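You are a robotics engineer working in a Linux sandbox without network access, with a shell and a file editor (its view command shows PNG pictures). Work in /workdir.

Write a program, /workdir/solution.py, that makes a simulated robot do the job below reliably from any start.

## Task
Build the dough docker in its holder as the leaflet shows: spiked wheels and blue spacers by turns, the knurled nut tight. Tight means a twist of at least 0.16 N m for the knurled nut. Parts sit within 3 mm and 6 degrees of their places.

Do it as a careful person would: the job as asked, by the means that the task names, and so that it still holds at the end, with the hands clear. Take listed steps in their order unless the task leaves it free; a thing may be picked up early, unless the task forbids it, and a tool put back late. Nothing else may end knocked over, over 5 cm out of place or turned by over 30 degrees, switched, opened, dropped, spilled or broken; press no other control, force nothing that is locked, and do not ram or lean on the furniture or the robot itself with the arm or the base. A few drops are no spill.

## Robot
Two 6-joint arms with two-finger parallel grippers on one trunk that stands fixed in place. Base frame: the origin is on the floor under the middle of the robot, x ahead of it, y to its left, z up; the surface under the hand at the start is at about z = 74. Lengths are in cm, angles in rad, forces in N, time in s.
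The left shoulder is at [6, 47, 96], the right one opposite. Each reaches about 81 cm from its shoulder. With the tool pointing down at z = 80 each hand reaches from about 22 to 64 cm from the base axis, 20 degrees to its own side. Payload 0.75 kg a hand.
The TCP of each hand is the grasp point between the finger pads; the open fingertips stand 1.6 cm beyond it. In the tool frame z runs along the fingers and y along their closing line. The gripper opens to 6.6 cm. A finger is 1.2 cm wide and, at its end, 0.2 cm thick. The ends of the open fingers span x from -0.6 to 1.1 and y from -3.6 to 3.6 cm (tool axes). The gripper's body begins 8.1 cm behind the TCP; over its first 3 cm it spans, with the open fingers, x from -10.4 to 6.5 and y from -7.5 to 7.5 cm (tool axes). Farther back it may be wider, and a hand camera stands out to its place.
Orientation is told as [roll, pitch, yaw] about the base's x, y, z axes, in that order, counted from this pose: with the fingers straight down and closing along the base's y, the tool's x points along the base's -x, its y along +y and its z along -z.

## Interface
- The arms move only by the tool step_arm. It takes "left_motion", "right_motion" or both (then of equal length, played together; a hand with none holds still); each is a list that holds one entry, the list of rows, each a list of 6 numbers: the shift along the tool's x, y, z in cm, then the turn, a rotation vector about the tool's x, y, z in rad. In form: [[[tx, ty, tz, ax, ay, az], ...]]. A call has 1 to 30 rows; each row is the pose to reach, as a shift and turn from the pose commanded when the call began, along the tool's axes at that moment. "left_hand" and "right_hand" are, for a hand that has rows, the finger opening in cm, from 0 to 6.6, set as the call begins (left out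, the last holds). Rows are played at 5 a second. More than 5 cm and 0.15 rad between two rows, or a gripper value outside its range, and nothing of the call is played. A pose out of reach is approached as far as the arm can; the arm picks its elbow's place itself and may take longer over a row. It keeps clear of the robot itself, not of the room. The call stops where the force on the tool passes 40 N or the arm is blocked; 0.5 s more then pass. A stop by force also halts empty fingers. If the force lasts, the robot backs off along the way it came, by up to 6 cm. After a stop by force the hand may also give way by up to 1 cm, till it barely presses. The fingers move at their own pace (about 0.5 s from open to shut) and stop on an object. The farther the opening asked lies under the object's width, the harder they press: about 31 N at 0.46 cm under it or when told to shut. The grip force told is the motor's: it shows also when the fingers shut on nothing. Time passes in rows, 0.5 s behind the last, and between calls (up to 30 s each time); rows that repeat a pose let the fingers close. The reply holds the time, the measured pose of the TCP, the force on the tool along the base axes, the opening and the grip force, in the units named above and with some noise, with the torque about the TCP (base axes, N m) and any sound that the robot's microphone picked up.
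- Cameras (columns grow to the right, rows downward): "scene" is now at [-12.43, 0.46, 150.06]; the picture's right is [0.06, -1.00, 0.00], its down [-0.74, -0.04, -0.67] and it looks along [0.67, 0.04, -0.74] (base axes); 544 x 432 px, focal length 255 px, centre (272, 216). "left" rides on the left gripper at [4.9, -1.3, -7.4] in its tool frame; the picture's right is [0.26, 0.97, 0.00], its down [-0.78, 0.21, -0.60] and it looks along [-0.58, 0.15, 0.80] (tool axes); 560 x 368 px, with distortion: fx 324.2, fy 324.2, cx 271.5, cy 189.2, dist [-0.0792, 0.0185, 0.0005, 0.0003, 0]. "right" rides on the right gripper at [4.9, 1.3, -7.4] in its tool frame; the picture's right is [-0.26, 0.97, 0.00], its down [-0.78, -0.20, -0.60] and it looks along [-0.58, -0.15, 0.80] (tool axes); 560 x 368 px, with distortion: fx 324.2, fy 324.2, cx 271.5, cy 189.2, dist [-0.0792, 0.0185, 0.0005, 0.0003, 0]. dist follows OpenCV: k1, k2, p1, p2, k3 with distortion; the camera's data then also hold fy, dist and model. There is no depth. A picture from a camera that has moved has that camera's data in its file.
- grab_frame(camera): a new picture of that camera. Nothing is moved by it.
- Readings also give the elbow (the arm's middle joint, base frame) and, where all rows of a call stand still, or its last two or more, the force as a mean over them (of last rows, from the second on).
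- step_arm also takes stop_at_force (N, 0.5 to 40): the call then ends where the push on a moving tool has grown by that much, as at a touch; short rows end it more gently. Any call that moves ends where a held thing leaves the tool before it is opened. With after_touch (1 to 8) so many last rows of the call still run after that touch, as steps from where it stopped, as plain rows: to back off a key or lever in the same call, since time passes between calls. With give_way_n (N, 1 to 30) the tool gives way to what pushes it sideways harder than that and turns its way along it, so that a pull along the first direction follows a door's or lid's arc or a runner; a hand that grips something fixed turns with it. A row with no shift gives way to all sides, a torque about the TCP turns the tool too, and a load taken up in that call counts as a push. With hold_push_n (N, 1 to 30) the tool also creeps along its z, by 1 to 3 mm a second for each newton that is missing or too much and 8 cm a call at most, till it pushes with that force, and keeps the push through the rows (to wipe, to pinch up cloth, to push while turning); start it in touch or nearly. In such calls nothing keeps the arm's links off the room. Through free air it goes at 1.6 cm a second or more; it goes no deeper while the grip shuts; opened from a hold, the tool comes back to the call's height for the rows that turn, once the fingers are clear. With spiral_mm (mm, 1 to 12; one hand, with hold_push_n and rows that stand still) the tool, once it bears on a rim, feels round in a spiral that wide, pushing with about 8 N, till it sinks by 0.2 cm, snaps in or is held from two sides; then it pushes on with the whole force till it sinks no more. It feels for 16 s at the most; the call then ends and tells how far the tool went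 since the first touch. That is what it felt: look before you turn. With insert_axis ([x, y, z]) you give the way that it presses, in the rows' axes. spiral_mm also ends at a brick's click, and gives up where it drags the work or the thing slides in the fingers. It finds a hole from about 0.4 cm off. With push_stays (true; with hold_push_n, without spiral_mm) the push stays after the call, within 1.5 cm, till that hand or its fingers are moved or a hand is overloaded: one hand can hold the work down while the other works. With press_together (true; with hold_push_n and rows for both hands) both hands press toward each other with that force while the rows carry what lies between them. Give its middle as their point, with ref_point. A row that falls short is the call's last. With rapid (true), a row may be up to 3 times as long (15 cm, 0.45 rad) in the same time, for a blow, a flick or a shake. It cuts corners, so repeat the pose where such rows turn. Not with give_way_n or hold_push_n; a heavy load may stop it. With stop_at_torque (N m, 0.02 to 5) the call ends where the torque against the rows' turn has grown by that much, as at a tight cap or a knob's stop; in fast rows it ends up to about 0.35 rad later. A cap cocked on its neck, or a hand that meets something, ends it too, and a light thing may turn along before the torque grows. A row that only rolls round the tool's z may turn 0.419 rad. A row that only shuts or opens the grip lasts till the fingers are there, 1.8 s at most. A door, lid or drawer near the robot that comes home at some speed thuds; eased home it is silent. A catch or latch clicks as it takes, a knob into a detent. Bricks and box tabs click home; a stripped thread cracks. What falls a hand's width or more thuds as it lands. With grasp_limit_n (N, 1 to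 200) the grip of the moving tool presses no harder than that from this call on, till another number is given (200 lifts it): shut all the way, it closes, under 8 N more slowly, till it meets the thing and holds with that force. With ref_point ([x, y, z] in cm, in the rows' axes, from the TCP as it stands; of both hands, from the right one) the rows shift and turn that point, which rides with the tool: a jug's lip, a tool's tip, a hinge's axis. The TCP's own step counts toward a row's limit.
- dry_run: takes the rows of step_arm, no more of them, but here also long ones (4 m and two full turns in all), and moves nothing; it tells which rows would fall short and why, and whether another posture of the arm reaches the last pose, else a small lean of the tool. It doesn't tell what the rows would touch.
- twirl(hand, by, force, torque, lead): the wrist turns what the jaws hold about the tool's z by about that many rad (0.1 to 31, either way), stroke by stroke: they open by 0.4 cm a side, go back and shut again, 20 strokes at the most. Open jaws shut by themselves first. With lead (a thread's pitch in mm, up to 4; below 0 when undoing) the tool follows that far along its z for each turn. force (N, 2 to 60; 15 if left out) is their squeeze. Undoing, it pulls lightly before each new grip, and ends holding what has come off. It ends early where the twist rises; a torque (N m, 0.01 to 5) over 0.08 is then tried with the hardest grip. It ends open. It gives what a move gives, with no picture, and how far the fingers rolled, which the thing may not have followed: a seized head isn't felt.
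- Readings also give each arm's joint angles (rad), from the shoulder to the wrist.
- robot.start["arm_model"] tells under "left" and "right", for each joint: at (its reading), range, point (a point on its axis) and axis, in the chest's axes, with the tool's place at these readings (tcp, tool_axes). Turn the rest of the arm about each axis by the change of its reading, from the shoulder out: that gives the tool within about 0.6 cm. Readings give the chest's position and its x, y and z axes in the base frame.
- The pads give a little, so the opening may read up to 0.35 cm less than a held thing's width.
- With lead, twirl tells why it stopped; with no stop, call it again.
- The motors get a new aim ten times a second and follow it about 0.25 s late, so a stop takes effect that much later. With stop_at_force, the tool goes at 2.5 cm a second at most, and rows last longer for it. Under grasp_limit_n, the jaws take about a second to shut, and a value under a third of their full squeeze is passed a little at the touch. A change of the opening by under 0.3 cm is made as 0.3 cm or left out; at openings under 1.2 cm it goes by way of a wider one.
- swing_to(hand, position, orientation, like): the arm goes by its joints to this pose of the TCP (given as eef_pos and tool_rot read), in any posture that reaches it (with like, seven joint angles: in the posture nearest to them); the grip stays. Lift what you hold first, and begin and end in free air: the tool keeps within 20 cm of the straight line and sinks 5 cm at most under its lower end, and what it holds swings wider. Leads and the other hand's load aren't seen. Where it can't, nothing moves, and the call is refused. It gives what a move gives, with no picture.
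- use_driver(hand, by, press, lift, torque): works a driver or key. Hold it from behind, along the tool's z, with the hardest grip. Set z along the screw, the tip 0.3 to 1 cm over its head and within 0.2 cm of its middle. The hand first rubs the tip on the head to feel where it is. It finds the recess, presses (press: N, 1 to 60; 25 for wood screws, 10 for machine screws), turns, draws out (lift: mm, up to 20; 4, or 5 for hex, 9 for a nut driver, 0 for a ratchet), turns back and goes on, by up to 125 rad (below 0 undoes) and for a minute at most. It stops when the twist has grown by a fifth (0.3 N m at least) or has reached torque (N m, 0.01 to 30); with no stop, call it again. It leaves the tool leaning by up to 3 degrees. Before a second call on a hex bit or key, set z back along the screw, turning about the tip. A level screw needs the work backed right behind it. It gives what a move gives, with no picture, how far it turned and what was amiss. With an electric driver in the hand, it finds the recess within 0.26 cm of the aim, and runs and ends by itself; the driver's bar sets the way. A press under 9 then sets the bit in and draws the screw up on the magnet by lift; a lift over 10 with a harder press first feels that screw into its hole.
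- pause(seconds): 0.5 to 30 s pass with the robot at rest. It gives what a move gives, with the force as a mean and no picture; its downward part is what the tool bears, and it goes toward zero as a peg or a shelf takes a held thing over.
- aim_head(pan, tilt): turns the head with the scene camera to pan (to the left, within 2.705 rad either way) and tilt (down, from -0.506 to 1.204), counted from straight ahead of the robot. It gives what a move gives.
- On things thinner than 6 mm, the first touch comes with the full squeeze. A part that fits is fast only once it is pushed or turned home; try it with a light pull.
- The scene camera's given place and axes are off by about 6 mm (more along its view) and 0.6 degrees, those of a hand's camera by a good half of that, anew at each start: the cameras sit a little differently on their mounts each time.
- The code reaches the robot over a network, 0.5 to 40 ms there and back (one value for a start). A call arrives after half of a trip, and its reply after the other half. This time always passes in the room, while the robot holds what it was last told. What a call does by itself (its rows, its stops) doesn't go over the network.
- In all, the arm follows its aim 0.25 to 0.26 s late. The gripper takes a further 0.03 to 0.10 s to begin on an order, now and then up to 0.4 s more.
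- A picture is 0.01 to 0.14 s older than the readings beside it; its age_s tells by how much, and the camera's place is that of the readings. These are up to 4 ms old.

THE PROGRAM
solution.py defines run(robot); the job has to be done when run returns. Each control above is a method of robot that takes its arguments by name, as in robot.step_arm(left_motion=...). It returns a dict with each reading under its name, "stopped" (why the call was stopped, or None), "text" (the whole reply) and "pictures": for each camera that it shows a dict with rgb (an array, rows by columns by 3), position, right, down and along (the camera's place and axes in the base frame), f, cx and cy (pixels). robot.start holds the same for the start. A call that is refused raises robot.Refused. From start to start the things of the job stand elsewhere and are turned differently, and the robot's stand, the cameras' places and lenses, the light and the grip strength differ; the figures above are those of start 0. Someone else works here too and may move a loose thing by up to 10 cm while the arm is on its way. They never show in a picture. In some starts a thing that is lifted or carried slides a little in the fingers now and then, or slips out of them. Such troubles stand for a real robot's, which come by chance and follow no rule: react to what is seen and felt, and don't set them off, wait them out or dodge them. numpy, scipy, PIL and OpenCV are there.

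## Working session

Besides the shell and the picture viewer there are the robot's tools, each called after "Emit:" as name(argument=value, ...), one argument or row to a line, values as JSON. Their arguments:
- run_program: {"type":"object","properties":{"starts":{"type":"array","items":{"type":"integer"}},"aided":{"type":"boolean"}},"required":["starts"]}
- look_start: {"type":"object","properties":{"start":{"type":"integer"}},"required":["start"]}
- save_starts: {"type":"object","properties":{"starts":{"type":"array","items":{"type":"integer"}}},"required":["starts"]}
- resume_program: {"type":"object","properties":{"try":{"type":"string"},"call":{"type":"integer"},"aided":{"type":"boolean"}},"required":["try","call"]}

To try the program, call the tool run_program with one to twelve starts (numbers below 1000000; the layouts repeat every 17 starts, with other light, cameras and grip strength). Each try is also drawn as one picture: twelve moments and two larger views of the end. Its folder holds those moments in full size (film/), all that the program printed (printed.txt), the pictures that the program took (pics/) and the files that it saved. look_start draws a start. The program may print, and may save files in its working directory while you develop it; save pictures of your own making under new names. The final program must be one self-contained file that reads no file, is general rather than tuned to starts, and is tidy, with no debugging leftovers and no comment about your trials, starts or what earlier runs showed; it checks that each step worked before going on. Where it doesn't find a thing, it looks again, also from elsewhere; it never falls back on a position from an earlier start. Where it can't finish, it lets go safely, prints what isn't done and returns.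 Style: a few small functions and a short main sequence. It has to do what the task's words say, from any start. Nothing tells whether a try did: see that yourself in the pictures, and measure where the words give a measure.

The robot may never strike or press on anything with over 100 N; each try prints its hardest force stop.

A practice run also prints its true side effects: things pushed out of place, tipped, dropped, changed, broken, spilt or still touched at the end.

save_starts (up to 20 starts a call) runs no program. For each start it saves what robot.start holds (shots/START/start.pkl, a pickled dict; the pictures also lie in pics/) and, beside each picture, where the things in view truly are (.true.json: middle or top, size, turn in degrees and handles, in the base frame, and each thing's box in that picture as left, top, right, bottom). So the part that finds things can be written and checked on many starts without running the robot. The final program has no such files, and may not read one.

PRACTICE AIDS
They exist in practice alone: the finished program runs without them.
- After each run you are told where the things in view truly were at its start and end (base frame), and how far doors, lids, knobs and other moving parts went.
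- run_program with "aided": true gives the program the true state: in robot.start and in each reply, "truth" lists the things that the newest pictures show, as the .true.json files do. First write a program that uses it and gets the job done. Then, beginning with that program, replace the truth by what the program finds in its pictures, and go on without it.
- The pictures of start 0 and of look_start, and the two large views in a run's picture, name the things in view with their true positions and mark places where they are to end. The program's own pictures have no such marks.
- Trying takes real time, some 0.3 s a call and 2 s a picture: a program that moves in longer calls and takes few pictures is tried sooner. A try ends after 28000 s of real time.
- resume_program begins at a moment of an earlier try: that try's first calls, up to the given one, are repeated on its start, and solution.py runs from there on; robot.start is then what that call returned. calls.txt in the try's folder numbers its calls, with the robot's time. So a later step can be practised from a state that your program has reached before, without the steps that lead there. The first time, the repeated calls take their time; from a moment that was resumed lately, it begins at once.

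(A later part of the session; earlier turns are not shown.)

```bash
cd /workdir && cat src/a_*.py src/b_*.py
```

```text
"""Builds the dough docker in its holder: the frame, wheels and spacers by turns, the nut.

Lengths are in cm, angles in rad, and a pose is a 4 x 4 matrix in the base frame.
"""
from collections import namedtuple

import cv2
import numpy as np
from scipy.spatial.transform import Rotation

TABLE = 74.0


class Unfinished(Exception):
    """A step could not be done."""


# ---------------------------------------------------------------- poses and shapes

def shift(x=0.0, y=0.0, z=0.0):
    pose = np.eye(4)
    pose[:3, 3] = x, y, z
    return pose


def turn(x=0.0, y=0.0, z=0.0):
    pose = np.eye(4)
    pose[:3, :3] = cv2.Rodrigues(np.array([x, y, z], float))[0]
    return pose


def moved(step):
    """The pose of a shift and a rotation vector, given as six numbers."""
    return shift(*step[:3]) @ turn(*step[3:6])


def step_between(start, end):
    """The shift and rotation vector that lead from one pose to another, in the first's axes."""
    pose = inverse(start) @ end
    return np.r_[pose[:3, 3], Rotation.from_matrix(pose[:3, :3]).as_rotvec()]


def apply(pose, points):
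    return np.asarray(points, float) @ pose[:3, :3].T + pose[:3, 3]


def lifted(pose, height):
    return shift(z=height) @ pose


def heading(pose):
    return np.arctan2(pose[1, 0], pose[0, 0])


def upright(point, yaw=0.0):
    return shift(*point) @ turn(z=yaw)


def tool(point, yaw, lean=0.0):
    """A tool pose with a level closing line; the fingers lean toward the camera's side, yaw."""
    return upright(point, yaw) @ turn(y=-lean) @ turn(x=np.pi)


def line(start, end, pitch=1.5):
    """The poses on the straight way from start to end."""
    step = step_between(start, end)
    count = int(max(norm(step[:3]) / pitch, norm(step[3:]) / 0.1)) + 1
    return [start @ moved(step * k / count) for k in range(1, count + 1)]


def ring(radius, z, count=32):
    angles = np.arange(count) * 2 * np.pi / count
    return np.c_[radius * np.cos(angles), radius * np.sin(angles), np.full(count, z)]


def lathed(*profile, count=32):
    """The corners of a round body about z, from (radius, z) pairs."""
    return np.vstack([ring(radius, z, count) for radius, z in profile])


def block(xs, ys, zs):
    return np.array([(x, y, z) for x in xs for y in ys for z in zs], float)


inverse, norm = np.linalg.inv, np.linalg.norm


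# ---------------------------------------------------------------- the things

# A solid is convex. Its edge lists the changes of (light, green, blue) of which one is met on
# leaving it, each scaled to 1; against numbers the solids behind that edge, 0 for none.
Solid = namedtuple("Solid", "corners edge against", defaults=(None, (0,)))
# A kind of thing: its solids, its patches of colour from above, the turns in which it is sought,
# its radius and thickness if it is round, and the frame's own pose if it is a lying frame.
Kind = namedtuple("Kind", "name solids patches turns radius thickness lying", defaults=(0, 0, None))
Thing = namedtuple("Thing", "kind pose")
# Something that stands in a hand's way: a rectangle grown by a radius, up to a height.
Obstacle = namedtuple("Obstacle", "pose half radius top")

TO_GREEN, TO_LIGHT, TO_DARK, FROM_BLUE = [(0, 25, 0)], [(5, 0, 0)], [(-5, 0, 0)], [(0, 0, -5)]
TO_ANY = TO_GREEN + TO_LIGHT + TO_DARK
DARK, STEEL, CREAM, BLUE, WOOD = range(5)
ALONG_X = turn(y=np.pi / 2)

SOCKET, RING_TOP, RING_RADIUS = shift(-7.5, 0, 0), 2.6, 1.8
PLATE = block((-12.5, 12.5), (-5, 5), (0.2, 0.95))
HOLDER = Kind("holder", [
    Solid(PLATE, TO_GREEN),
    Solid(apply(SOCKET, ring(RING_RADIUS, RING_TOP)), TO_DARK, (0, 1)),
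    Solid(apply(SOCKET, ring(0.845, RING_TOP)), TO_LIGHT, (2,)),
    Solid(block((6, 8.44), (-2.19, 2.19), (1, 10.7)), TO_GREEN),
], {DARK: [PLATE]}, np.radians(range(0, 180, 3)))

# The frame's origin is its threaded tip; z runs up the axle and x along the handle.
FOOT, COLLAR, THREAD, WIRE_X, HANDLE_Z = -16.0, -12.6, -1.4, 5.0, -7.12
SEAT = SOCKET @ shift(z=17.2)


def frame_solids(edge, girth=1.0):
    """The steel rods, which seem thinner where their sides mirror the table, then the handle."""
    handle = shift(z=HANDLE_Z) @ ALONG_X
    rods = [(np.eye(4), 0.8, FOOT + 0.05, -14.6), (shift(z=-13.62) @ ALONG_X, 0.37, 1, WIRE_X - 0.9),
            (np.eye(4), 1.1, -14.6, COLLAR - 0.08), (shift(WIRE_X), 0.37, -12.7, HANDLE_Z - 0.9),
            (handle, 0.37, WIRE_X + 0.9, 8), (np.eye(4), 0.5, COLLAR, THREAD), (np.eye(4), 0.39, THREAD, -0.05)]
    return ([Solid(apply(pose, lathed((radius * girth, start), (radius * girth, end))), edge)
             for pose, radius, start, end in rods]
            + [Solid(apply(handle, lathed((0.9, 8.03), (1.31, 9.3), (1.31, 18.6), (0.9, 19.2))), [(0, 0, 3)])])


def lying_frame(side):
    """The frame lying on one side or the other, about its middle."""
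    lying = shift(-8, -8 * side, 1.48) @ turn(x=side * (np.pi / 2 - 0.025))
    solids = [Solid(apply(lying, solid.corners), TO_GREEN) for solid in frame_solids(None, 0.85)]
    patches = {STEEL: [solid.corners for solid in solids[:-1]], WOOD: [solids[-1].corners]}
    return Kind("frame", solids, patches, np.radians(range(0, 360, 4)), lying=lying)


FRAME, LYING_FRAMES = Kind("frame", frame_solids(TO_ANY), {}, []), [lying_frame(1), lying_frame(-1)]
FRAME_BALLS = np.array([(0, 0, z, 1.2) for z in range(-15, 0, 3)] + [(4.5, 0, -13, 1.2)]
                       + [(x, 0, HANDLE_Z, 1.7) for x in range(6, 20, 3)])

SPIKES = [apply(shift(z=0.7) @ turn(z=k * np.pi / 6) @ ALONG_X, lathed((0.28, 1.8), (0.135, 2.78), count=8))
          for k in range(12)]
WHEEL = Kind("wheel", [Solid(spike, TO_GREEN + TO_DARK) for spike in SPIKES] + [
    Solid(lathed((1.8, 0.35), (1.8, 1.05)), TO_GREEN + TO_DARK),
    Solid(ring(0.54, 1.4), TO_LIGHT + TO_DARK, (13,)),
], {CREAM: SPIKES + [ring(1.8, 0)]}, np.radians(range(0, 30, 6)), 2.8, 1.4)
SPACER = Kind("spacer", [
    Solid(lathed((1.0, 0), (1.0, 1.0)), FROM_BLUE),
    Solid(ring(0.55, 1.0), TO_LIGHT + TO_DARK, (1,)),
], {BLUE: [ring(1.0, 0)]}, [0.0], 1.0, 1.0)
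NUT = Kind("nut", [
    Solid(ring(1.3, 1.5), TO_GREEN + TO_DARK),
    Solid(ring(0.415, 1.5), TO_LIGHT + TO_DARK, (1,)),
], {STEEL: [ring(1.3, 0)]}, [0.0], 1.35, 1.5)
STACK = [WHEEL, SPACER] * 4 + [WHEEL]
ORDER = [FRAME, *STACK, NUT]

TIP = block((-0.2, 0.8), (0, 0.17), (1.65,))
KNUCKLE = np.array([(-1.47, 0.35, -2), (1.6, 0.35, -2), (-1.47, 1.78, -2), (1.5, 1.78, -2)])


def finger_solids(opening):
    """The ends of the two fingers, then the rest of them, in the tool's axes."""
    middle = (TIP.mean(0) + 3 * KNUCKLE) / 4 + (TIP[[0, 2, 1, 3]] - TIP.mean(0)) / 4
    pieces = [(np.r_[TIP, middle], TO_LIGHT), (np.r_[middle, block((-3.2, 2.6), (0.5, 3.6), (-5.5,))], None)]
    return [Solid((corners + (0, opening / 2, 0)) * (1, side, 1), edge)
            for corners, edge in pieces for side in (1, -1)]
```

```bash
cd /workdir && cat src/c_*.py src/d_*.py
```

```text
# ---------------------------------------------------------------- pictures

Fit = namedtuple("Fit", "pose support covariance")


def sample(image, pixels):
    pixels = pixels.astype(np.float32)
    return cv2.remap(image, pixels[..., 0], pixels[..., 1], cv2.INTER_LINEAR)


def best_of(fits):
    return max(fits, key=lambda fit: fit.support, default=Fit(None, 0.0, None))


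def camera_pose(picture):
    pose = shift(*picture["position"])
    axes = np.c_[picture["right"], picture["down"], picture["along"]]
    pose[:3, :3] = Rotation.from_matrix(axes).as_matrix()
    return pose


class View:
    """A picture, its camera's pose, and the pixels that are hidden by known things."""

    def __init__(self, picture, pose):
        self.picture, self.pose = picture, pose
        self.rgb = cv2.GaussianBlur(picture["rgb"].astype(np.float32), (0, 0), 0.7)
        red, green, blue = cv2.split(np.log(cv2.GaussianBlur(self.rgb, (0, 0), 0.7) + 6))
        self.colour = np.dstack([(red + green + blue) / 3, green - (red + blue) / 2, blue - red])
        self.hidden = np.ones(red.shape, np.uint8)
        self.hidden[3:-3, 3:-3] = 0

    def project(self, points):
        local = apply(inverse(self.pose), points)
        flat = np.clip(local[..., :2] / np.maximum(local[..., 2:], 0.5), -2, 2)
        k1, k2 = self.picture.get("dist", (0, 0))[:2]
        square = (flat ** 2).sum(-1, keepdims=True)
        flat = flat * (1 + k1 * square + k2 * square ** 2)
        return flat * self.picture["f"] + (self.picture["cx"], self.picture["cy"])

    def outline(self, corners):
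        """Points along the outline of a convex body, their pixels and the outward normals."""
        local = apply(inverse(self.pose), corners)
        flat = local[:, :2] / np.maximum(local[:, 2:], 0.5) * self.picture["f"]
        hull = cv2.convexHull(flat.astype(np.float32), returnPoints=False)[:, 0]
        hull = np.r_[hull, hull[0]]
        along = np.r_[0, np.cumsum(norm(np.diff(flat[hull], axis=0), axis=1))]
        stops = np.linspace(0, along[-1], int(np.clip(along[-1] / 3, 12, 250)), endpoint=False)
        points, ahead = (np.array([np.interp(stops + extra, along, column)
                                   for column in corners[hull].T]).T for extra in (0.3, 0.4))
        pixels = self.project(points)
        tangents = self.project(ahead) - pixels
        return points, pixels, tangents[:, ::-1] * (1, -1) / (norm(tangents, axis=1)[:, None] + 1e-9)

    def hide(self, solids, pose, margin=4):
        for solid in solids:
            pixels = self.outline(apply(pose, solid.corners))[1].astype(np.int32)
            cv2.fillPoly(self.hidden, [pixels], 1)
            cv2.polylines(self.hidden, [pixels], True, 1, 2 * margin + 1)

    def edges(self, solids, pose, span):
        """Seeks each solid's outline within span pixels of where the pose puts it.

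        Gives the points sought, the pixels found, the normals, and which were found.
        """
        outlines = [self.outline(apply(pose, solid.corners)) for solid in solids]
        labels = np.zeros_like(self.hidden)
        for number, (_, pixels, _) in enumerate(outlines, 1):
            cv2.fillPoly(labels, [np.round(pixels).astype(np.int32)], number)
        labels[self.hidden > 0] = 255
        offsets = np.arange(-span - 2, span + 2.1, 0.5)
        results = []
        for number, (solid, (points, pixels, normals)) in enumerate(zip(solids, outlines), 1):
            outside, inside = (labels[tuple(np.clip(np.round(pixels + side * normals).astype(int)[:, ::-1],
                                                    0, np.array(labels.shape) - 1).T)] for side in (2.5, -2))
            keep = np.isin(outside, solid.against) & (inside <= number)
            if solid.edge is None or not keep.any():
                continue
            probes = pixels[keep, None] + offsets[:, None] * normals[keep, None]
            rgb, colour = sample(self.rgb, probes), sample(self.colour, probes)
            slope = norm(rgb[:, 6:-2] - rgb[:, 2:-6], axis=2)
            change = (colour[:, 8:] - colour[:, :-8]) @ np.transpose(solid.edge)
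            match = np.clip(change.max(2), 0, 1) * (sample(self.hidden, probes)[:, 4:-4] == 0)
            peak = (slope[:, 1:-1] >= slope[:, :-2]) & (slope[:, 1:-1] > slope[:, 2:])
            score = peak * (match * np.sqrt(slope) * np.exp(-(offsets[4:-4] / span) ** 2))[:, 1:-1]
            rows, best = np.arange(len(score)), score.argmax(1) + 1
            before, at, after = (slope[rows, best + k] for k in (-1, 0, 1))
            found = offsets[best + 4] + np.clip((after - before) / (8 * at - 4 * before - 4 * after + 1e-6), -0.5, 0.5)
            results.append((points[keep], pixels[keep] + found[:, None] * normals[keep], normals[keep],
                            (match[rows, best] > 0.5) & (score.max(1) > 0)))
        return [np.concatenate(part) for part in zip(*results)]

    def fit(self, solids, guess, spread, spans=(8, 5, 3, 2)):
        """Moves the guessed pose, within about spread, till the solids' outlines lie on edges.

        The support is the share of the visible outline that then has an edge within a pixel.
        A seventh unknown takes up the blur, which puts all edges a little out or in.
        """
        state, stiffness = np.zeros(7), np.diag(1 / np.r_[spread, 0.4] ** 2)
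        for span in spans:
            pose = guess @ moved(state)
            found = self.edges(solids, pose, span)
            if not found or found[3].sum() < 10:
                return Fit(guess, 0.0, None)
            points, pixels, normals, good = found
            points = apply(inverse(pose), points)

            def misses(state):
                projected = self.project(apply(guess @ moved(state), points))
                return ((projected - pixels) * normals).sum(1) + state[6]

            for scale in (span / 2, span / 3, span / 4):
                miss = misses(state)
                slopes = np.array([misses(state + 1e-5 * unit) - miss for unit in np.eye(7)]) / 1e-5
                weighted = slopes * good / (1 + (miss / scale) ** 2) ** 2
                covariance = inverse(weighted @ slopes.T + stiffness)
                state = state - covariance @ (weighted @ miss + stiffness @ state)
        return Fit(guess @ moved(state), np.mean(good & (abs(misses(state)) < 1)), covariance[:6, :6])

    def seek(self, solids, guess, spread, reach, spans=(12, 8, 5, 3, 2)):
        """As fit, but unless that is plainly right, also from starts up to reach across the picture."""
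        fits, steps = [self.fit(solids, guess, spread, spans)], np.linspace(-reach, reach, 5)
        if fits[0].support < 0.8:
            starts = block(steps, steps, [0]) @ self.pose[:3, :3].T
            fits += [self.fit(solids, shift(*start) @ guess, spread, spans) for start in starts]
        return best_of(fits)


# ---------------------------------------------------------------- the arms

UPPER_ARM, FOREARM, HAND = np.array([5.955, 0, 30]), 30.0, 19.98
LOWEST = np.array([-3.0, -1.7, 0.3, -3.0, 0.15, -3.03])
HIGHEST = np.array([3.0, 1.2, 3.05, 3.0, 2.17, 3.03])
SPARE = np.array([0.1, 0.1, 0.33, 0.2, 0.15, 0.1])
OPEN = 6.6
# Balls (x, y, z, radius) that enclose the hand, and a finger whose pad lies at y = 0.
HAND_BALLS = np.array([(0, 5.5, -9.2, 2.4), (0, -5.5, -9.2, 2.4), (0, 0, -10, 3.2), (4.7, 1, -8.6, 2.2),
                       (4.7, -1, -8.6, 2.2), (-6, 0, -12.2, 3), (-10, 0, -12.2, 3.2), (0, 0, -15, 4), (0, 0, -20, 4)])
FINGER_BALLS = np.array([(0.3, 0.1, 1.2, 0.55), (0.25, 0.45, 0.2, 0.9), (0.1, 0.9, -1.6, 1.4),
                         (0, 1.5, -4.2, 2.3), (0, 2, -7, 2.3)])


class Arm:
    """An arm with soft, sticky joints whose readings are off by fixed errors.

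    Joints are given as they are read; poses as they truly are.
    """

    def __init__(self, robot, side, errors):
        self.robot, self.side = robot, side
        self.sign = 1 if side == "left" else -1
        self.shoulder = np.array([6, 47 * self.sign, 96.0])
        self.errors = errors  # of the six joints, then of the camera's mount
        self.sag = np.zeros(6)
        self.held = None  # a thing, with its pose in the tool's axes
        self.read(robot.start)
        self.aim = self.forward(self.joints)
        self.mount = inverse(self.aim) @ camera_pose(robot.start["pictures"][side])
        self.mount[:3, 3] = 4.855, -1.29 * self.sign, -7.385

    def links(self, joints):
        """The poses of the elbow and of the TCP."""
        elbow = shift(*self.shoulder) @ turn(z=joints[0]) @ turn(y=joints[1]) @ shift(*UPPER_ARM) @ turn(y=joints[2])
        wrist = elbow @ shift(z=FOREARM) @ turn(z=joints[3]) @ turn(y=joints[4]) @ turn(z=joints[5])
        return elbow, wrist @ shift(z=HAND)

    def forward(self, joints):
        return self.links(joints)[1]

    def backward(self, pose):
        x, y, z = pose[:3, 3] - HAND * pose[:3, 2] - self.shoulder
        upper, kink = norm(UPPER_ARM), np.arctan2(UPPER_ARM[0], UPPER_ARM[2])
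        bend = np.arccos(np.clip((x * x + y * y + z * z - upper ** 2 - FOREARM ** 2) / (2 * upper * FOREARM), -1, 1))
        pitch = np.arctan2(np.hypot(x, y), z) - np.arctan2(FOREARM * np.sin(bend), upper + FOREARM * np.cos(bend))
        wrist = turn(y=-pitch - bend) @ turn(z=-np.arctan2(y, x)) @ pose
        return np.array([np.arctan2(y, x), pitch - kink, bend + kink, np.arctan2(wrist[1, 2], wrist[0, 2]),
                         np.arccos(np.clip(wrist[2, 2], -1, 1)), np.arctan2(wrist[2, 1], -wrist[2, 0])])

    def joints_for(self, pose):
        return self.backward(pose) - self.errors[:6]

    def reaches(self, pose, spare=1.0):
        joints = self.joints_for(pose)
        return (joints > LOWEST + spare * SPARE).all() and (joints < HIGHEST - spare * SPARE).all()

    def eased(self, pose, point):
        """The pose, leaned about a point toward the shoulder as far as the arm's reach asks."""
        axis = np.cross((0, 0, 1), self.shoulder - point)
        for lean in (0, 0.1, 0.2):
            leaned = shift(*point) @ turn(*lean * axis / norm(axis)) @ shift(*-point) @ pose
            if self.reaches(leaned):
                break
        return leaned

    @property
    def pose(self):
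        return self.forward(self.joints + self.errors[:6])

    def camera(self, joints, errors):
        return self.forward(joints + errors[:6]) @ self.mount @ moved(errors[6:])

    def balls(self, joints, opening=None):
        """Balls that enclose the forearm, the hand and its load."""
        elbow, pose = self.links(joints + self.errors[:6])
        finger = FINGER_BALLS + (0, (self.opening if opening is None else opening) / 2, 0, 0)
        hand = np.r_[HAND_BALLS, finger, finger * (1, -1, 1, 1)]
        if self.held:
            kind = self.held.kind
            load = FRAME_BALLS if kind is FRAME else np.array([(0, 0, kind.thickness / 2, kind.radius)])
            hand = np.r_[hand, np.c_[apply(self.held.pose, load[:, :3]), load[:, 3]]]
        forearm = apply(elbow, [(0, 0, z) for z in (0, 8, 16, 24)])
        return np.r_[np.c_[apply(pose, hand[:, :3]), hand[:, 3]], np.c_[forearm, [4] * 4]]

    def path(self, stops):
        """Joint angles through some stops, as far apart as rows may be."""
        path = [stops[0]]
        for stop in stops[1:]:
            fine = [self.forward(joints) for joints in np.linspace(path[-1], stop, 7)]
            steps = np.array([step_between(*pair) for pair in zip(fine, fine[1:])])
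            count = 6 * max(norm(steps[:, :3], axis=1).max() / 4.7, norm(steps[:, 3:], axis=1).max() / 0.14)
            path += list(np.linspace(path[-1], stop, int(count) + 2)[1:])
        return path

    def read(self, reply):
        pose = shift(*reply[self.side + "_eef_pos"])
        pose[:3, :3] = Rotation.from_euler("xyz", reply[self.side + "_tool_rot"]).as_matrix()
        self.joints = self.backward(pose @ turn(y=np.pi))
        self.opening = reply[self.side + "_opening"]
        self.twist = reply[self.side + "_torque"][2]
        self.stopped = reply.get("stopped") or ""

    def look(self):
        picture = self.robot.grab_frame(camera=self.side)["pictures"][self.side]
        return View(picture, self.camera(self.joints, self.errors))

    def friction(self, joints):
        """How far the aim must lead each joint to move it."""
        reach = norm(self.forward(joints)[:2, 3] - self.shoulder[:2])
        return np.array([4, 2 + 0.15 * reach, 4.5, 1.5, 1.5, 4]) / 1000

    def play(self, aims, opening=None, **options):
        """Plays the aims as rows; tells whether all were played."""
        for first in range(0, len(aims), 30):
            rows = aims[first:first + 30]
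            call = {self.side + "_motion": [[step_between(self.aim, pose).tolist() for pose in rows]]}
            if opening is not None:
                call[self.side + "_hand"] = float(opening)
            reply = self.robot.step_arm(**call, **options)
            self.read(reply)
            short = self.stopped or "out of reach" in reply["text"]
            if "measured one" in self.stopped:
                self.aim = self.forward(self.joints)
            else:
                self.aim = self.forward(self.joints - self.sag) if short or "hold_push_n" in options else rows[-1]
            if short:
                return False
        return True

    def grip(self, opening, **options):
        self.play([self.aim] * 4, opening, **options)

    def let_go(self, opening):
        self.grip(opening)
        self.held = None

    def roll(self, angle, opening=None, pace=0.41, **options):
        """Turns the last joint alone to an angle."""
        by = angle - self.backward(self.aim)[5]
        steps = np.linspace(0, by, int(abs(by) / pace) + 2)
        return self.play([self.aim @ turn(z=step) for step in steps], opening, **options)

    def follow(self, path, opening=None, free=True):
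        """Moves through a list of joint angles, leading each joint by its friction.

        In free air, what is left of the lag is taken as the sag of the joints.
        """
        aims, before = [self.aim], self.joints
        for joints in np.clip(path, LOWEST, HIGHEST):
            way = np.sign(joints - before) * (abs(joints - before) > 0.0008)
            lead, before = way * self.friction(joints), joints
            aim = self.forward(joints - self.sag + lead)
            step = step_between(aims[-1], aim)
            aims += [aim] if norm(step[:3]) < 4.9 and norm(step[3:]) < 0.147 else line(aims[-1], aim, 4.5)
        played = self.play(aims[1:] + aims[-1:], opening)
        if played and free:
            self.sag += (self.joints - joints) * abs(way)
        return played

    def slide(self, goal, opening=None, free=True, pitch=1.5):
        """Moves straight to a pose."""
        return self.follow([self.joints_for(pose) for pose in line(self.pose, goal, pitch)], opening, free)

    def miss(self, goal):
        step = step_between(self.pose, goal)
        return max(norm(step[:3]), 6 * norm(step[3:]))

    def settle(self, goal, within=0.1, tries=4):
        """Moves straight to a pose and corrects till the readings show that it is there."""
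        for _ in range(tries):
            if self.miss(goal) < within:
                return True
            self.slide(goal)
        return self.miss(goal) < within

    def sink(self, goal):
        """Comes slowly down to a pose; tells how high over it the hand stays."""
        self.slide(goal, free=False, pitch=0.7)
        return self.pose[2, 3] - goal[2, 3]

    def land(self, goal):
        """As sink, but aims lower for as long as that brings the hand nearer."""
        high, lower = np.inf, 0
        for _ in range(3):
            before, high = high, self.sink(lifted(goal, -lower)) - lower
            if high < 0.15 or high > before - 0.1:
                break
            lower += min(high, 0.6)
        return high
```

```bash
cd /workdir && cat src/e_*.py src/f_*.py
```

```text
# ---------------------------------------------------------------- the table from above

CELL, CORNER = 0.25, np.array([12.0, -62.0])
GRID = np.moveaxis(np.mgrid[:300, :496], 0, 2) * CELL + CORNER


def cell(point):
    return tuple(np.clip(np.round((np.asarray(point)[..., :2] - CORNER) / CELL).astype(int),
                         0, np.array(GRID.shape[:2]) - 1).T)


def disc(radius):
    size = 2 * int(radius / CELL) + 1
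    return cv2.getStructuringElement(cv2.MORPH_ELLIPSE, (size, size))


class Overhead:
    """A view laid out just over the table, as shares of the colours that things have."""

    def __init__(self, view):
        pixels = view.project(np.dstack([GRID, np.full(GRID.shape[:2], TABLE + 1)]))
        self.seen = sample(1 - view.hidden, pixels) > 0
        light, green, blue = cv2.split(sample(view.colour, pixels))
        smooth = cv2.blur(green, (9, 9)) - 0.3 * cv2.blur(abs(blue), (9, 9))
        self.colours = np.zeros((5, *light.shape), np.float32)
        self.table = self.light = np.zeros_like(self.seen)
        if self.seen.sum() < 100:
            return
        table = self.seen & (smooth >= np.percentile(smooth[self.seen], 75))
        other = np.clip((np.median(green[table]) - green - 0.025) / 0.05, 0, 1)
        blue = blue - np.median(blue[table])
        around = cv2.medianBlur(np.clip(light * 40, 0, 255).astype(np.uint8), 41) / 40
        self.colours[BLUE] = np.clip((blue - 0.15) / 0.2, 0, 1)
        self.colours[WOOD] = np.clip((-blue - 0.3) / 0.2, 0, 1)
        grey = other * (1 - self.colours[BLUE]) * (1 - self.colours[WOOD])
        self.colours[DARK] = other * np.clip((np.percentile(light[table], 90) + 0.1 - light) / 0.2, 0, 1)
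        self.colours[STEEL] = grey * np.clip((light - around + 0.5) / 0.3, 0, 1)
        self.colours[CREAM] = grey * np.clip((light - around) / 0.15, 0, 1)
        self.table = self.seen & (other < 0.5) & (self.colours[BLUE] < 0.5)
        self.light = self.seen & ~self.table & (light > np.median(light[table]) - 0.1)

    def matches(self, kind, least):
        """The places where the kind's patches show, and not around them: (score, pose), best first."""
        reach = int(max(norm(patch[:, :2], axis=1).max() for patch in sum(kind.patches.values(), [])) / CELL) + 8
        coarse = 2 if reach > 30 else 1
        shrink = lambda image: cv2.blur(np.float32(image), (coarse, coarse))[::coarse, ::coarse]
        images = {colour: shrink(self.colours[colour] * self.seen) for colour in kind.patches}
        scores = np.zeros((len(kind.turns), *shrink(self.seen).shape), np.float32)
        for score, yaw in zip(scores, kind.turns):
            for colour, patches in kind.patches.items():
                shape = np.zeros((2 * reach + 1,) * 2, np.uint8)
                for patch in patches:
                    corners = apply(turn(z=yaw), patch)[:, 1::-1] / CELL + reach
                    cv2.fillConvexPoly(shape, cv2.convexHull(np.int32(corners * 16)), 1, shift=4)
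                around = cv2.dilate(shape, disc(1.3)) - cv2.dilate(shape, disc(0.3))
                kernel = shrink(shape) / shrink(shape).sum() - shrink(around) / shrink(around).sum()
                score += cv2.filter2D(images[colour], -1, kernel, borderType=cv2.BORDER_CONSTANT) / len(images)
        best = scores.max(0)
        peaks = np.argwhere((best > least) & (best == cv2.dilate(best, disc(max(kind.radius, 1.5)))))
        found = [(best[i, j], upright([*GRID[i * coarse, j * coarse], TABLE], kind.turns[scores[:, i, j].argmax()]))
                 for i, j in peaks]
        return sorted(found, key=lambda match: -match[0])

    def share(self, pose, inner, outer):
        """How much of a band round a place is seen to be bare table."""
        distance = norm(GRID - pose[:2, 3], axis=2)
        return self.table[(distance >= inner) & (distance < outer)].mean()


# ---------------------------------------------------------------- the bench and what lies on it

# A way to do something: the poses that an arm goes through, and the width of what it grips.
Option = namedtuple("Option", "cost arm poses width", defaults=(None,))
YAWS = np.radians(range(0, 360, 15))
ROBOT_BASE = Obstacle(shift(-33, 0, 0), (50, 70), 0, 84.0)
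ON_TABLE = np.array([1, 1, 0.05, 0.005, 0.005, 0.2])


def footprint(thing):
    """What a thing that lies or stands on the table keeps a hand away from."""
    if thing.kind is HOLDER:
        return [Obstacle(thing.pose, (12.5, 5), 0, TABLE + 1),
                Obstacle(thing.pose @ SOCKET, (0, 0), RING_RADIUS, TABLE + RING_TOP),
                Obstacle(thing.pose @ shift(7.2), (1.25, 2.2), 0, TABLE + 10.9)]
    if thing.kind.radius:
        return [Obstacle(thing.pose, (0, 0), thing.kind.radius, TABLE + thing.kind.thickness)]
    boxes = [(solid.corners.min(0), solid.corners.max(0)) for solid in thing.kind.solids]
    return [Obstacle(thing.pose @ shift(*(low + high) / 2), (high - low)[:2] / 2, 0, TABLE + high[2])
            for low, high in boxes]


def gap(obstacle, points):
    """How far points lie beside an obstacle."""
    flat = (points[..., :2] - obstacle.pose[:2, 3]) @ obstacle.pose[:2, :2]
    beyond = abs(flat) - obstacle.half
    return norm(np.maximum(beyond, 0), axis=-1) + np.minimum(beyond.max(-1), 0) - obstacle.radius


def overlaps(thing, others, margin=0.0):
    """Whether a thing's outline comes within a margin of any of the others."""
    corners = apply(thing.pose, np.vstack([solid.corners for solid in thing.kind.solids]))
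    return any(gap(obstacle, corners).min() < margin for other in others for obstacle in footprint(other))


def wide(width):
    """The opening with which to come at a thing."""
    return min(OPEN, width + 1.8)


class Bench:
    """Both arms, what is known of the table, and how to get about over it."""

    def __init__(self, robot):
        self.robot = robot
        self.state = np.zeros(27)  # the errors of both arms, then the holder's x, y and yaw
        self.doubt = np.diag(np.r_[([0.02] * 3 + [0.05] * 3 + [0.3] * 3 + [0.004] * 3) * 2, 5, 5, 0.3] ** 2)
        self.left, self.right = Arm(robot, "left", self.state[:12]), Arm(robot, "right", self.state[12:24])
        self.arms = [self.left, self.right]
        self.holder = None
        self.things = []
        self.built = []
        self.bare = np.zeros(GRID.shape[:2], bool)
        self.seen = np.zeros(GRID.shape[:2], bool)
        self.room = np.clip(50 - GRID[..., 0], 0, None)  # how far each place is from the leaflet
        self.whim = 0.0  # how much chance has a say in a choice; it grows with each setback
        self.chance = np.random.default_rng(0)

    @property
    def seat(self):
        return self.holder.pose @ SEAT

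    def free_arms(self, point):
        """The arms that hold nothing, the nearest to a point first."""
        return sorted((arm for arm in self.arms if not arm.held), key=lambda arm: norm(arm.shoulder - point))

    def loose(self):
        """The names of the things that should be lying on the table."""
        names = [kind.name for kind in ORDER[len(self.built):]]
        for name in {arm.held.kind.name for arm in self.arms if arm.held} & set(names):
            names.remove(name)
        return names

    def inside(self, points):
        """How far points lie within the table top, as far as it has been seen."""
        top = np.zeros(self.bare.shape, np.uint8)
        cv2.fillConvexPoly(top, cv2.convexHull(cv2.findNonZero(cv2.erode(np.uint8(self.bare), disc(1)))), 1)
        return cv2.distanceTransform(top, cv2.DIST_L2, 5)[cell(points)] * CELL

    def other(self, arm):
        return self.right if arm is self.left else self.left

    def obstacles(self, but=()):
        """All that stands in a hand's way but the given things; the holder's fork always does."""
        obstacles = [ROBOT_BASE]
        for thing in self.things + [self.holder] * bool(self.holder):
            spared = any(thing is one for one in but)
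            obstacles += footprint(thing)[2:] if spared and thing.kind is HOLDER else [] if spared else footprint(thing)
        if self.built and not any(self.built is one for one in but):
            obstacles += [Obstacle(self.holder.pose @ SOCKET, (0, 0), 2.8, TABLE + 17.3),
                          Obstacle(self.holder.pose @ shift(4), (7, 0), 1.3, TABLE + 11)]
        return obstacles

    def clearance(self, arm, balls, obstacles):
        """The least gap between some balls and the obstacles, the leaflet or the other arm."""
        centres, radii = balls[:, :3], balls[:, 3]
        height = centres[:, 2] - TABLE
        beside = np.array([gap(obstacle, centres) for obstacle in obstacles] + [self.room[cell(centres)] + 0.25 * height])
        above = centres[:, 2] - np.array([obstacle.top for obstacle in obstacles] + [TABLE + 27])[:, None]
        gaps = np.hypot(np.maximum(beside, 0), np.maximum(above, 0)) + np.minimum(np.maximum(beside, above), 0)
        other = self.other(arm)
        others = other.balls(other.joints)
        apart = norm(centres[:, None] - others[:, :3], axis=2) - others[:, 3]
        return (np.minimum(gaps.min(0), apart.min(1)) - radii).min()

    def choose(self, options, but=()):
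        """The cheapest option whose poses are all in reach and clear, or None."""
        obstacles, ranked = self.obstacles(but), []
        for option in options:
            arm = option.arm
            if all(arm.reaches(pose) for pose in option.poses):
                path = [arm.joints_for(pose) for pose in option.poses]
                strain = np.maximum(0, 3 - np.minimum(path - LOWEST, HIGHEST - np.array(path)) / SPARE).max(0).sum()
                effort = 0.3 * abs(path[0] - arm.joints).max() + 0.3 * strain + self.whim * self.chance.random()
                ranked.append((option.cost + effort, option, path))
        best, least = None, np.inf
        for cost, option, path in sorted(ranked, key=lambda entry: entry[0]):
            if cost < least:
                balls = np.vstack([option.arm.balls(joints, option.width and wide(option.width)) for joints in path])
                room = self.clearance(option.arm, balls, obstacles)
                cost += 2 * max(0, 1.2 - room)
                if room > 0 and cost < least:
                    best, least = option._replace(cost=cost), cost
        return best

    def route(self, arm, goal):
        """Joint angles that lead to a pose without touching anything, by a detour if need be."""
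        obstacles = self.obstacles() + [Obstacle(np.eye(4), (200, 200), 0, TABLE)]
        start, end, rest = arm.joints, arm.joints_for(goal), arm.joints_for(self.rest(arm))
        at_ends = min(self.clearance(arm, arm.balls(joints), obstacles) for joints in (start, end))
        lifts = [np.array([0, -lift, 0, 0, 0, 0]) for lift in (0.12, 0.25, 0.4, 0.6)]
        asides = self.chance.normal(0, 0.3, (40, 6))
        detours = ([[]] + [stops for lift in lifts for stops in ([(start + end) / 2 + lift], [start + lift, end + lift])]
                   + [[start + lift, rest, end + lift] for lift in lifts] + [[(start + end) / 2 + aside] for aside in asides])
        tried = []
        for stops in detours:
            path = arm.path(np.clip([start, *stops, end], LOWEST, HIGHEST))
            checked = path[1:] + [(one + two) / 2 for one, two in zip(path, path[1:])]
            tried.append((self.clearance(arm, np.vstack([arm.balls(joints) for joints in checked]), obstacles), path[1:]))
            if tried[-1][0] >= min(2.5, at_ends - 0.3):
                break
        room, path = max(tried, key=lambda entry: entry[0])
        if room < min(0.7, at_ends - 0.5):
            raise Unfinished(f"no free way for the {arm.side} arm")
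        return path

    def travel(self, arm, goal, opening=None):
        """Takes a hand through free air to a pose; a move that was cut short is taken up again."""
        for _ in range(3):
            if arm.follow(self.route(arm, goal), opening):
                return
        raise Unfinished(f"the {arm.side} arm was stopped on its way")

    def rest(self, arm):
        return tool((34, 42 * arm.sign, TABLE + 27), np.pi - 0.5 * arm.sign)

    def park(self, arm):
        if arm.miss(self.rest(arm)) > 5:
            self.travel(arm, self.rest(arm))

    def look(self, arm):
        """A picture by a hand's camera, with the fingers marked as hiding what is behind them."""
        view = arm.look()
        view.hide(finger_solids(arm.opening), arm.pose)
        return view

    def work(self):
        """The solids of the holder and of what stands in it."""
        stack = [Solid(lathed((2.8, COLLAR), (2.8, 0)))] * (len(self.built) > 1)
        return HOLDER.solids + [solid._replace(corners=apply(SEAT, solid.corners))
                                for solid in (FRAME.solids + stack) * bool(self.built)]

    def find_holder(self, view, spread):
        """The holder's pose by its plate; what stands on the plate tells which way round it is."""
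        solids, fits = self.work(), []
        starts = [pose @ turn(z=yaw) @ shift(along) for _, pose in Overhead(view).matches(HOLDER, 0.3)[:2]
                  for yaw in (0, np.pi) for along in (0, -1.2, 1.2)]
        for start in starts + ([self.holder.pose] if self.holder else []):
            fit = view.fit(solids, start, spread, (14, 10, 7, 5, 3, 2))
            rest = view.fit([Solid(PLATE)] + solids[1:], fit.pose, [0.03] * 3 + [0.001] * 3, (2,))
            fits.append(fit._replace(support=(fit.support + rest.support) / 2))
        return best_of(fits)

    def hide_known(self, view):
        """Marks what the robot, the holder and the work in it hide in a view."""
        view.hide([Solid(block((15, 17.5), (y, y + 10), (TABLE + 3, 83.5))) for y in range(-70, 70, 10)], np.eye(4))
        view.hide(self.work(), self.holder.pose)

    def note(self, view):
        """Enters the loose things that a view shows, and drops those that have left their place."""
        self.hide_known(view)
        overhead, found = Overhead(view), [self.holder]
        for group in [LYING_FRAMES] * ("frame" in self.loose()) + [[WHEEL], [SPACER], [NUT]]:
            matches = [(score, Thing(kind, pose)) for kind in group for score, pose in overhead.matches(kind, 0.35)[:9]]
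            for score, thing in sorted(matches, key=lambda match: -match[0]):
                kind, pose = thing
                if self.room[cell(pose[:3, 3])] < 1 or overlaps(thing, found, -0.3):
                    continue
                fit = view.fit(kind.solids, pose, ON_TABLE, (5, 3, 2))
                if fit.support > (0.7 if kind.radius else 0.55):
                    found.append(Thing(kind, fit.pose))
                elif score > 0.6 and (not kind.radius or overhead.share(pose, kind.radius + 0.8, kind.radius + 1.4) > 0.9):
                    found.append(thing)
        self.things = found[1:] + [
            old for old in self.things
            if not overlaps(old, [new for new in found if new.kind.name == old.kind.name], 0.5 if old.kind.radius else 50)
            and overhead.share(old.pose, 0, (old.kind.radius or 4) + 1) < 0.97]
        self.bare[overhead.seen] = overhead.table[overhead.seen]
        self.seen |= cv2.erode(np.uint8(overhead.seen), disc(2)) > 0

    def viewpoints(self, arm, point, distance, slant=0.0):
        """Poses from which the camera sees a point in front of the fingers, best at some slant."""
        sight = arm.mount[:3, 3] + distance * np.array([-np.sin(0.43), 0, np.cos(0.43)])
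        poses = [(abs(abs(lean - 0.43) - slant), tool(point, yaw, lean) @ shift(*-sight))
                 for yaw in YAWS for lean in (-0.45, -0.2, 0.1, 0.4, 0.7, 0.95)]
        return [Option(cost, arm, [pose]) for cost, pose in poses if (pose @ arm.mount)[0, 3] > 23]

    def look_at(self, point, distance):
        """Looks at a point with the free hand that is best placed for it."""
        for arm in self.free_arms(point):
            self.park(self.other(arm))
            option = self.choose(self.viewpoints(arm, point, distance))
            if option:
                self.travel(arm, option.poses[0], OPEN)
                return self.look(arm)
        return None

    def learn(self, predict, seen, noise):
        """Kalman update of the state by a pose seen in a camera's axes; refuses a wild one."""
        state = self.state.copy()
        for _ in range(3):
            expected = predict(state)
            slopes = np.array([step_between(expected, predict(state + 1e-5 * unit)) for unit in np.eye(27)]).T / 1e-5
            miss = step_between(expected, seen) + slopes @ (state - self.state)
            weight = inverse(slopes @ self.doubt @ slopes.T + noise)
            gain = self.doubt @ slopes.T @ weight
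            state = self.state + gain @ miss
        if miss @ weight @ miss > 40:
            return False
        self.state[:] = state
        self.doubt -= gain @ slopes @ self.doubt
        return True

    def errors_in(self, state, arm):
        return state[:12] if arm is self.left else state[12:24]

    def learn_mount(self, arm):
        """Finds how the camera sits on its mount, from the outline of the fingers."""
        view = arm.look()
        fits = [view.fit(finger_solids(arm.opening), arm.pose @ shift(*offset), [0.4] * 3 + [0.008] * 3, (24, 16, 10, 6, 3, 2))
                for offset in block(*[(-0.3, 0, 0.3)] * 3)]
        fit = best_of(fits)
        return fit.support > 0.85 and self.learn(
            lambda state: inverse(arm.mount @ moved(self.errors_in(state, arm)[6:])), inverse(view.pose) @ fit.pose,
            fit.covariance + np.diag([0.01] * 3 + [0.004] * 3) ** 2)

    def learn_from_holder(self, arm, view):
        """Learns the arm's errors and the holder's place from a view of the holder."""
        fit = self.find_holder(view, [1.5] * 3 + [0.06] * 3)
        fit = fit.support > 0.6 and view.fit(self.work(), fit.pose, [3] * 3 + [0.1] * 3, (4, 3, 2))
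        if not fit or fit.support < 0.7 or np.trace(fit.covariance[:3, :3]) > 0.1:
            return False

        def predict(state):
            camera = arm.camera(arm.joints, self.errors_in(state, arm))
            return inverse(camera) @ upright((*state[24:26], TABLE), state[26])

        seen, noise = inverse(view.pose) @ fit.pose, fit.covariance + np.diag([0.12] * 3 + [0.003] * 3) ** 2
        if not self.learn(predict, seen, noise):
            self.holder_moved(fit.pose)
            if not self.learn(predict, seen, noise):
                return False
        view.pose = arm.camera(arm.joints, arm.errors)
        self.holder = Thing(HOLDER, upright((*self.state[24:26], TABLE), self.state[26]))
        return True

    def holder_moved(self, pose):
        self.holder = Thing(HOLDER, pose)
        self.state[24:] = *pose[:2, 3], heading(pose)
        self.doubt[24:], self.doubt[:, 24:] = 0, 0
        self.doubt[24:, 24:] = np.diag([5, 5, 0.3]) ** 2
```

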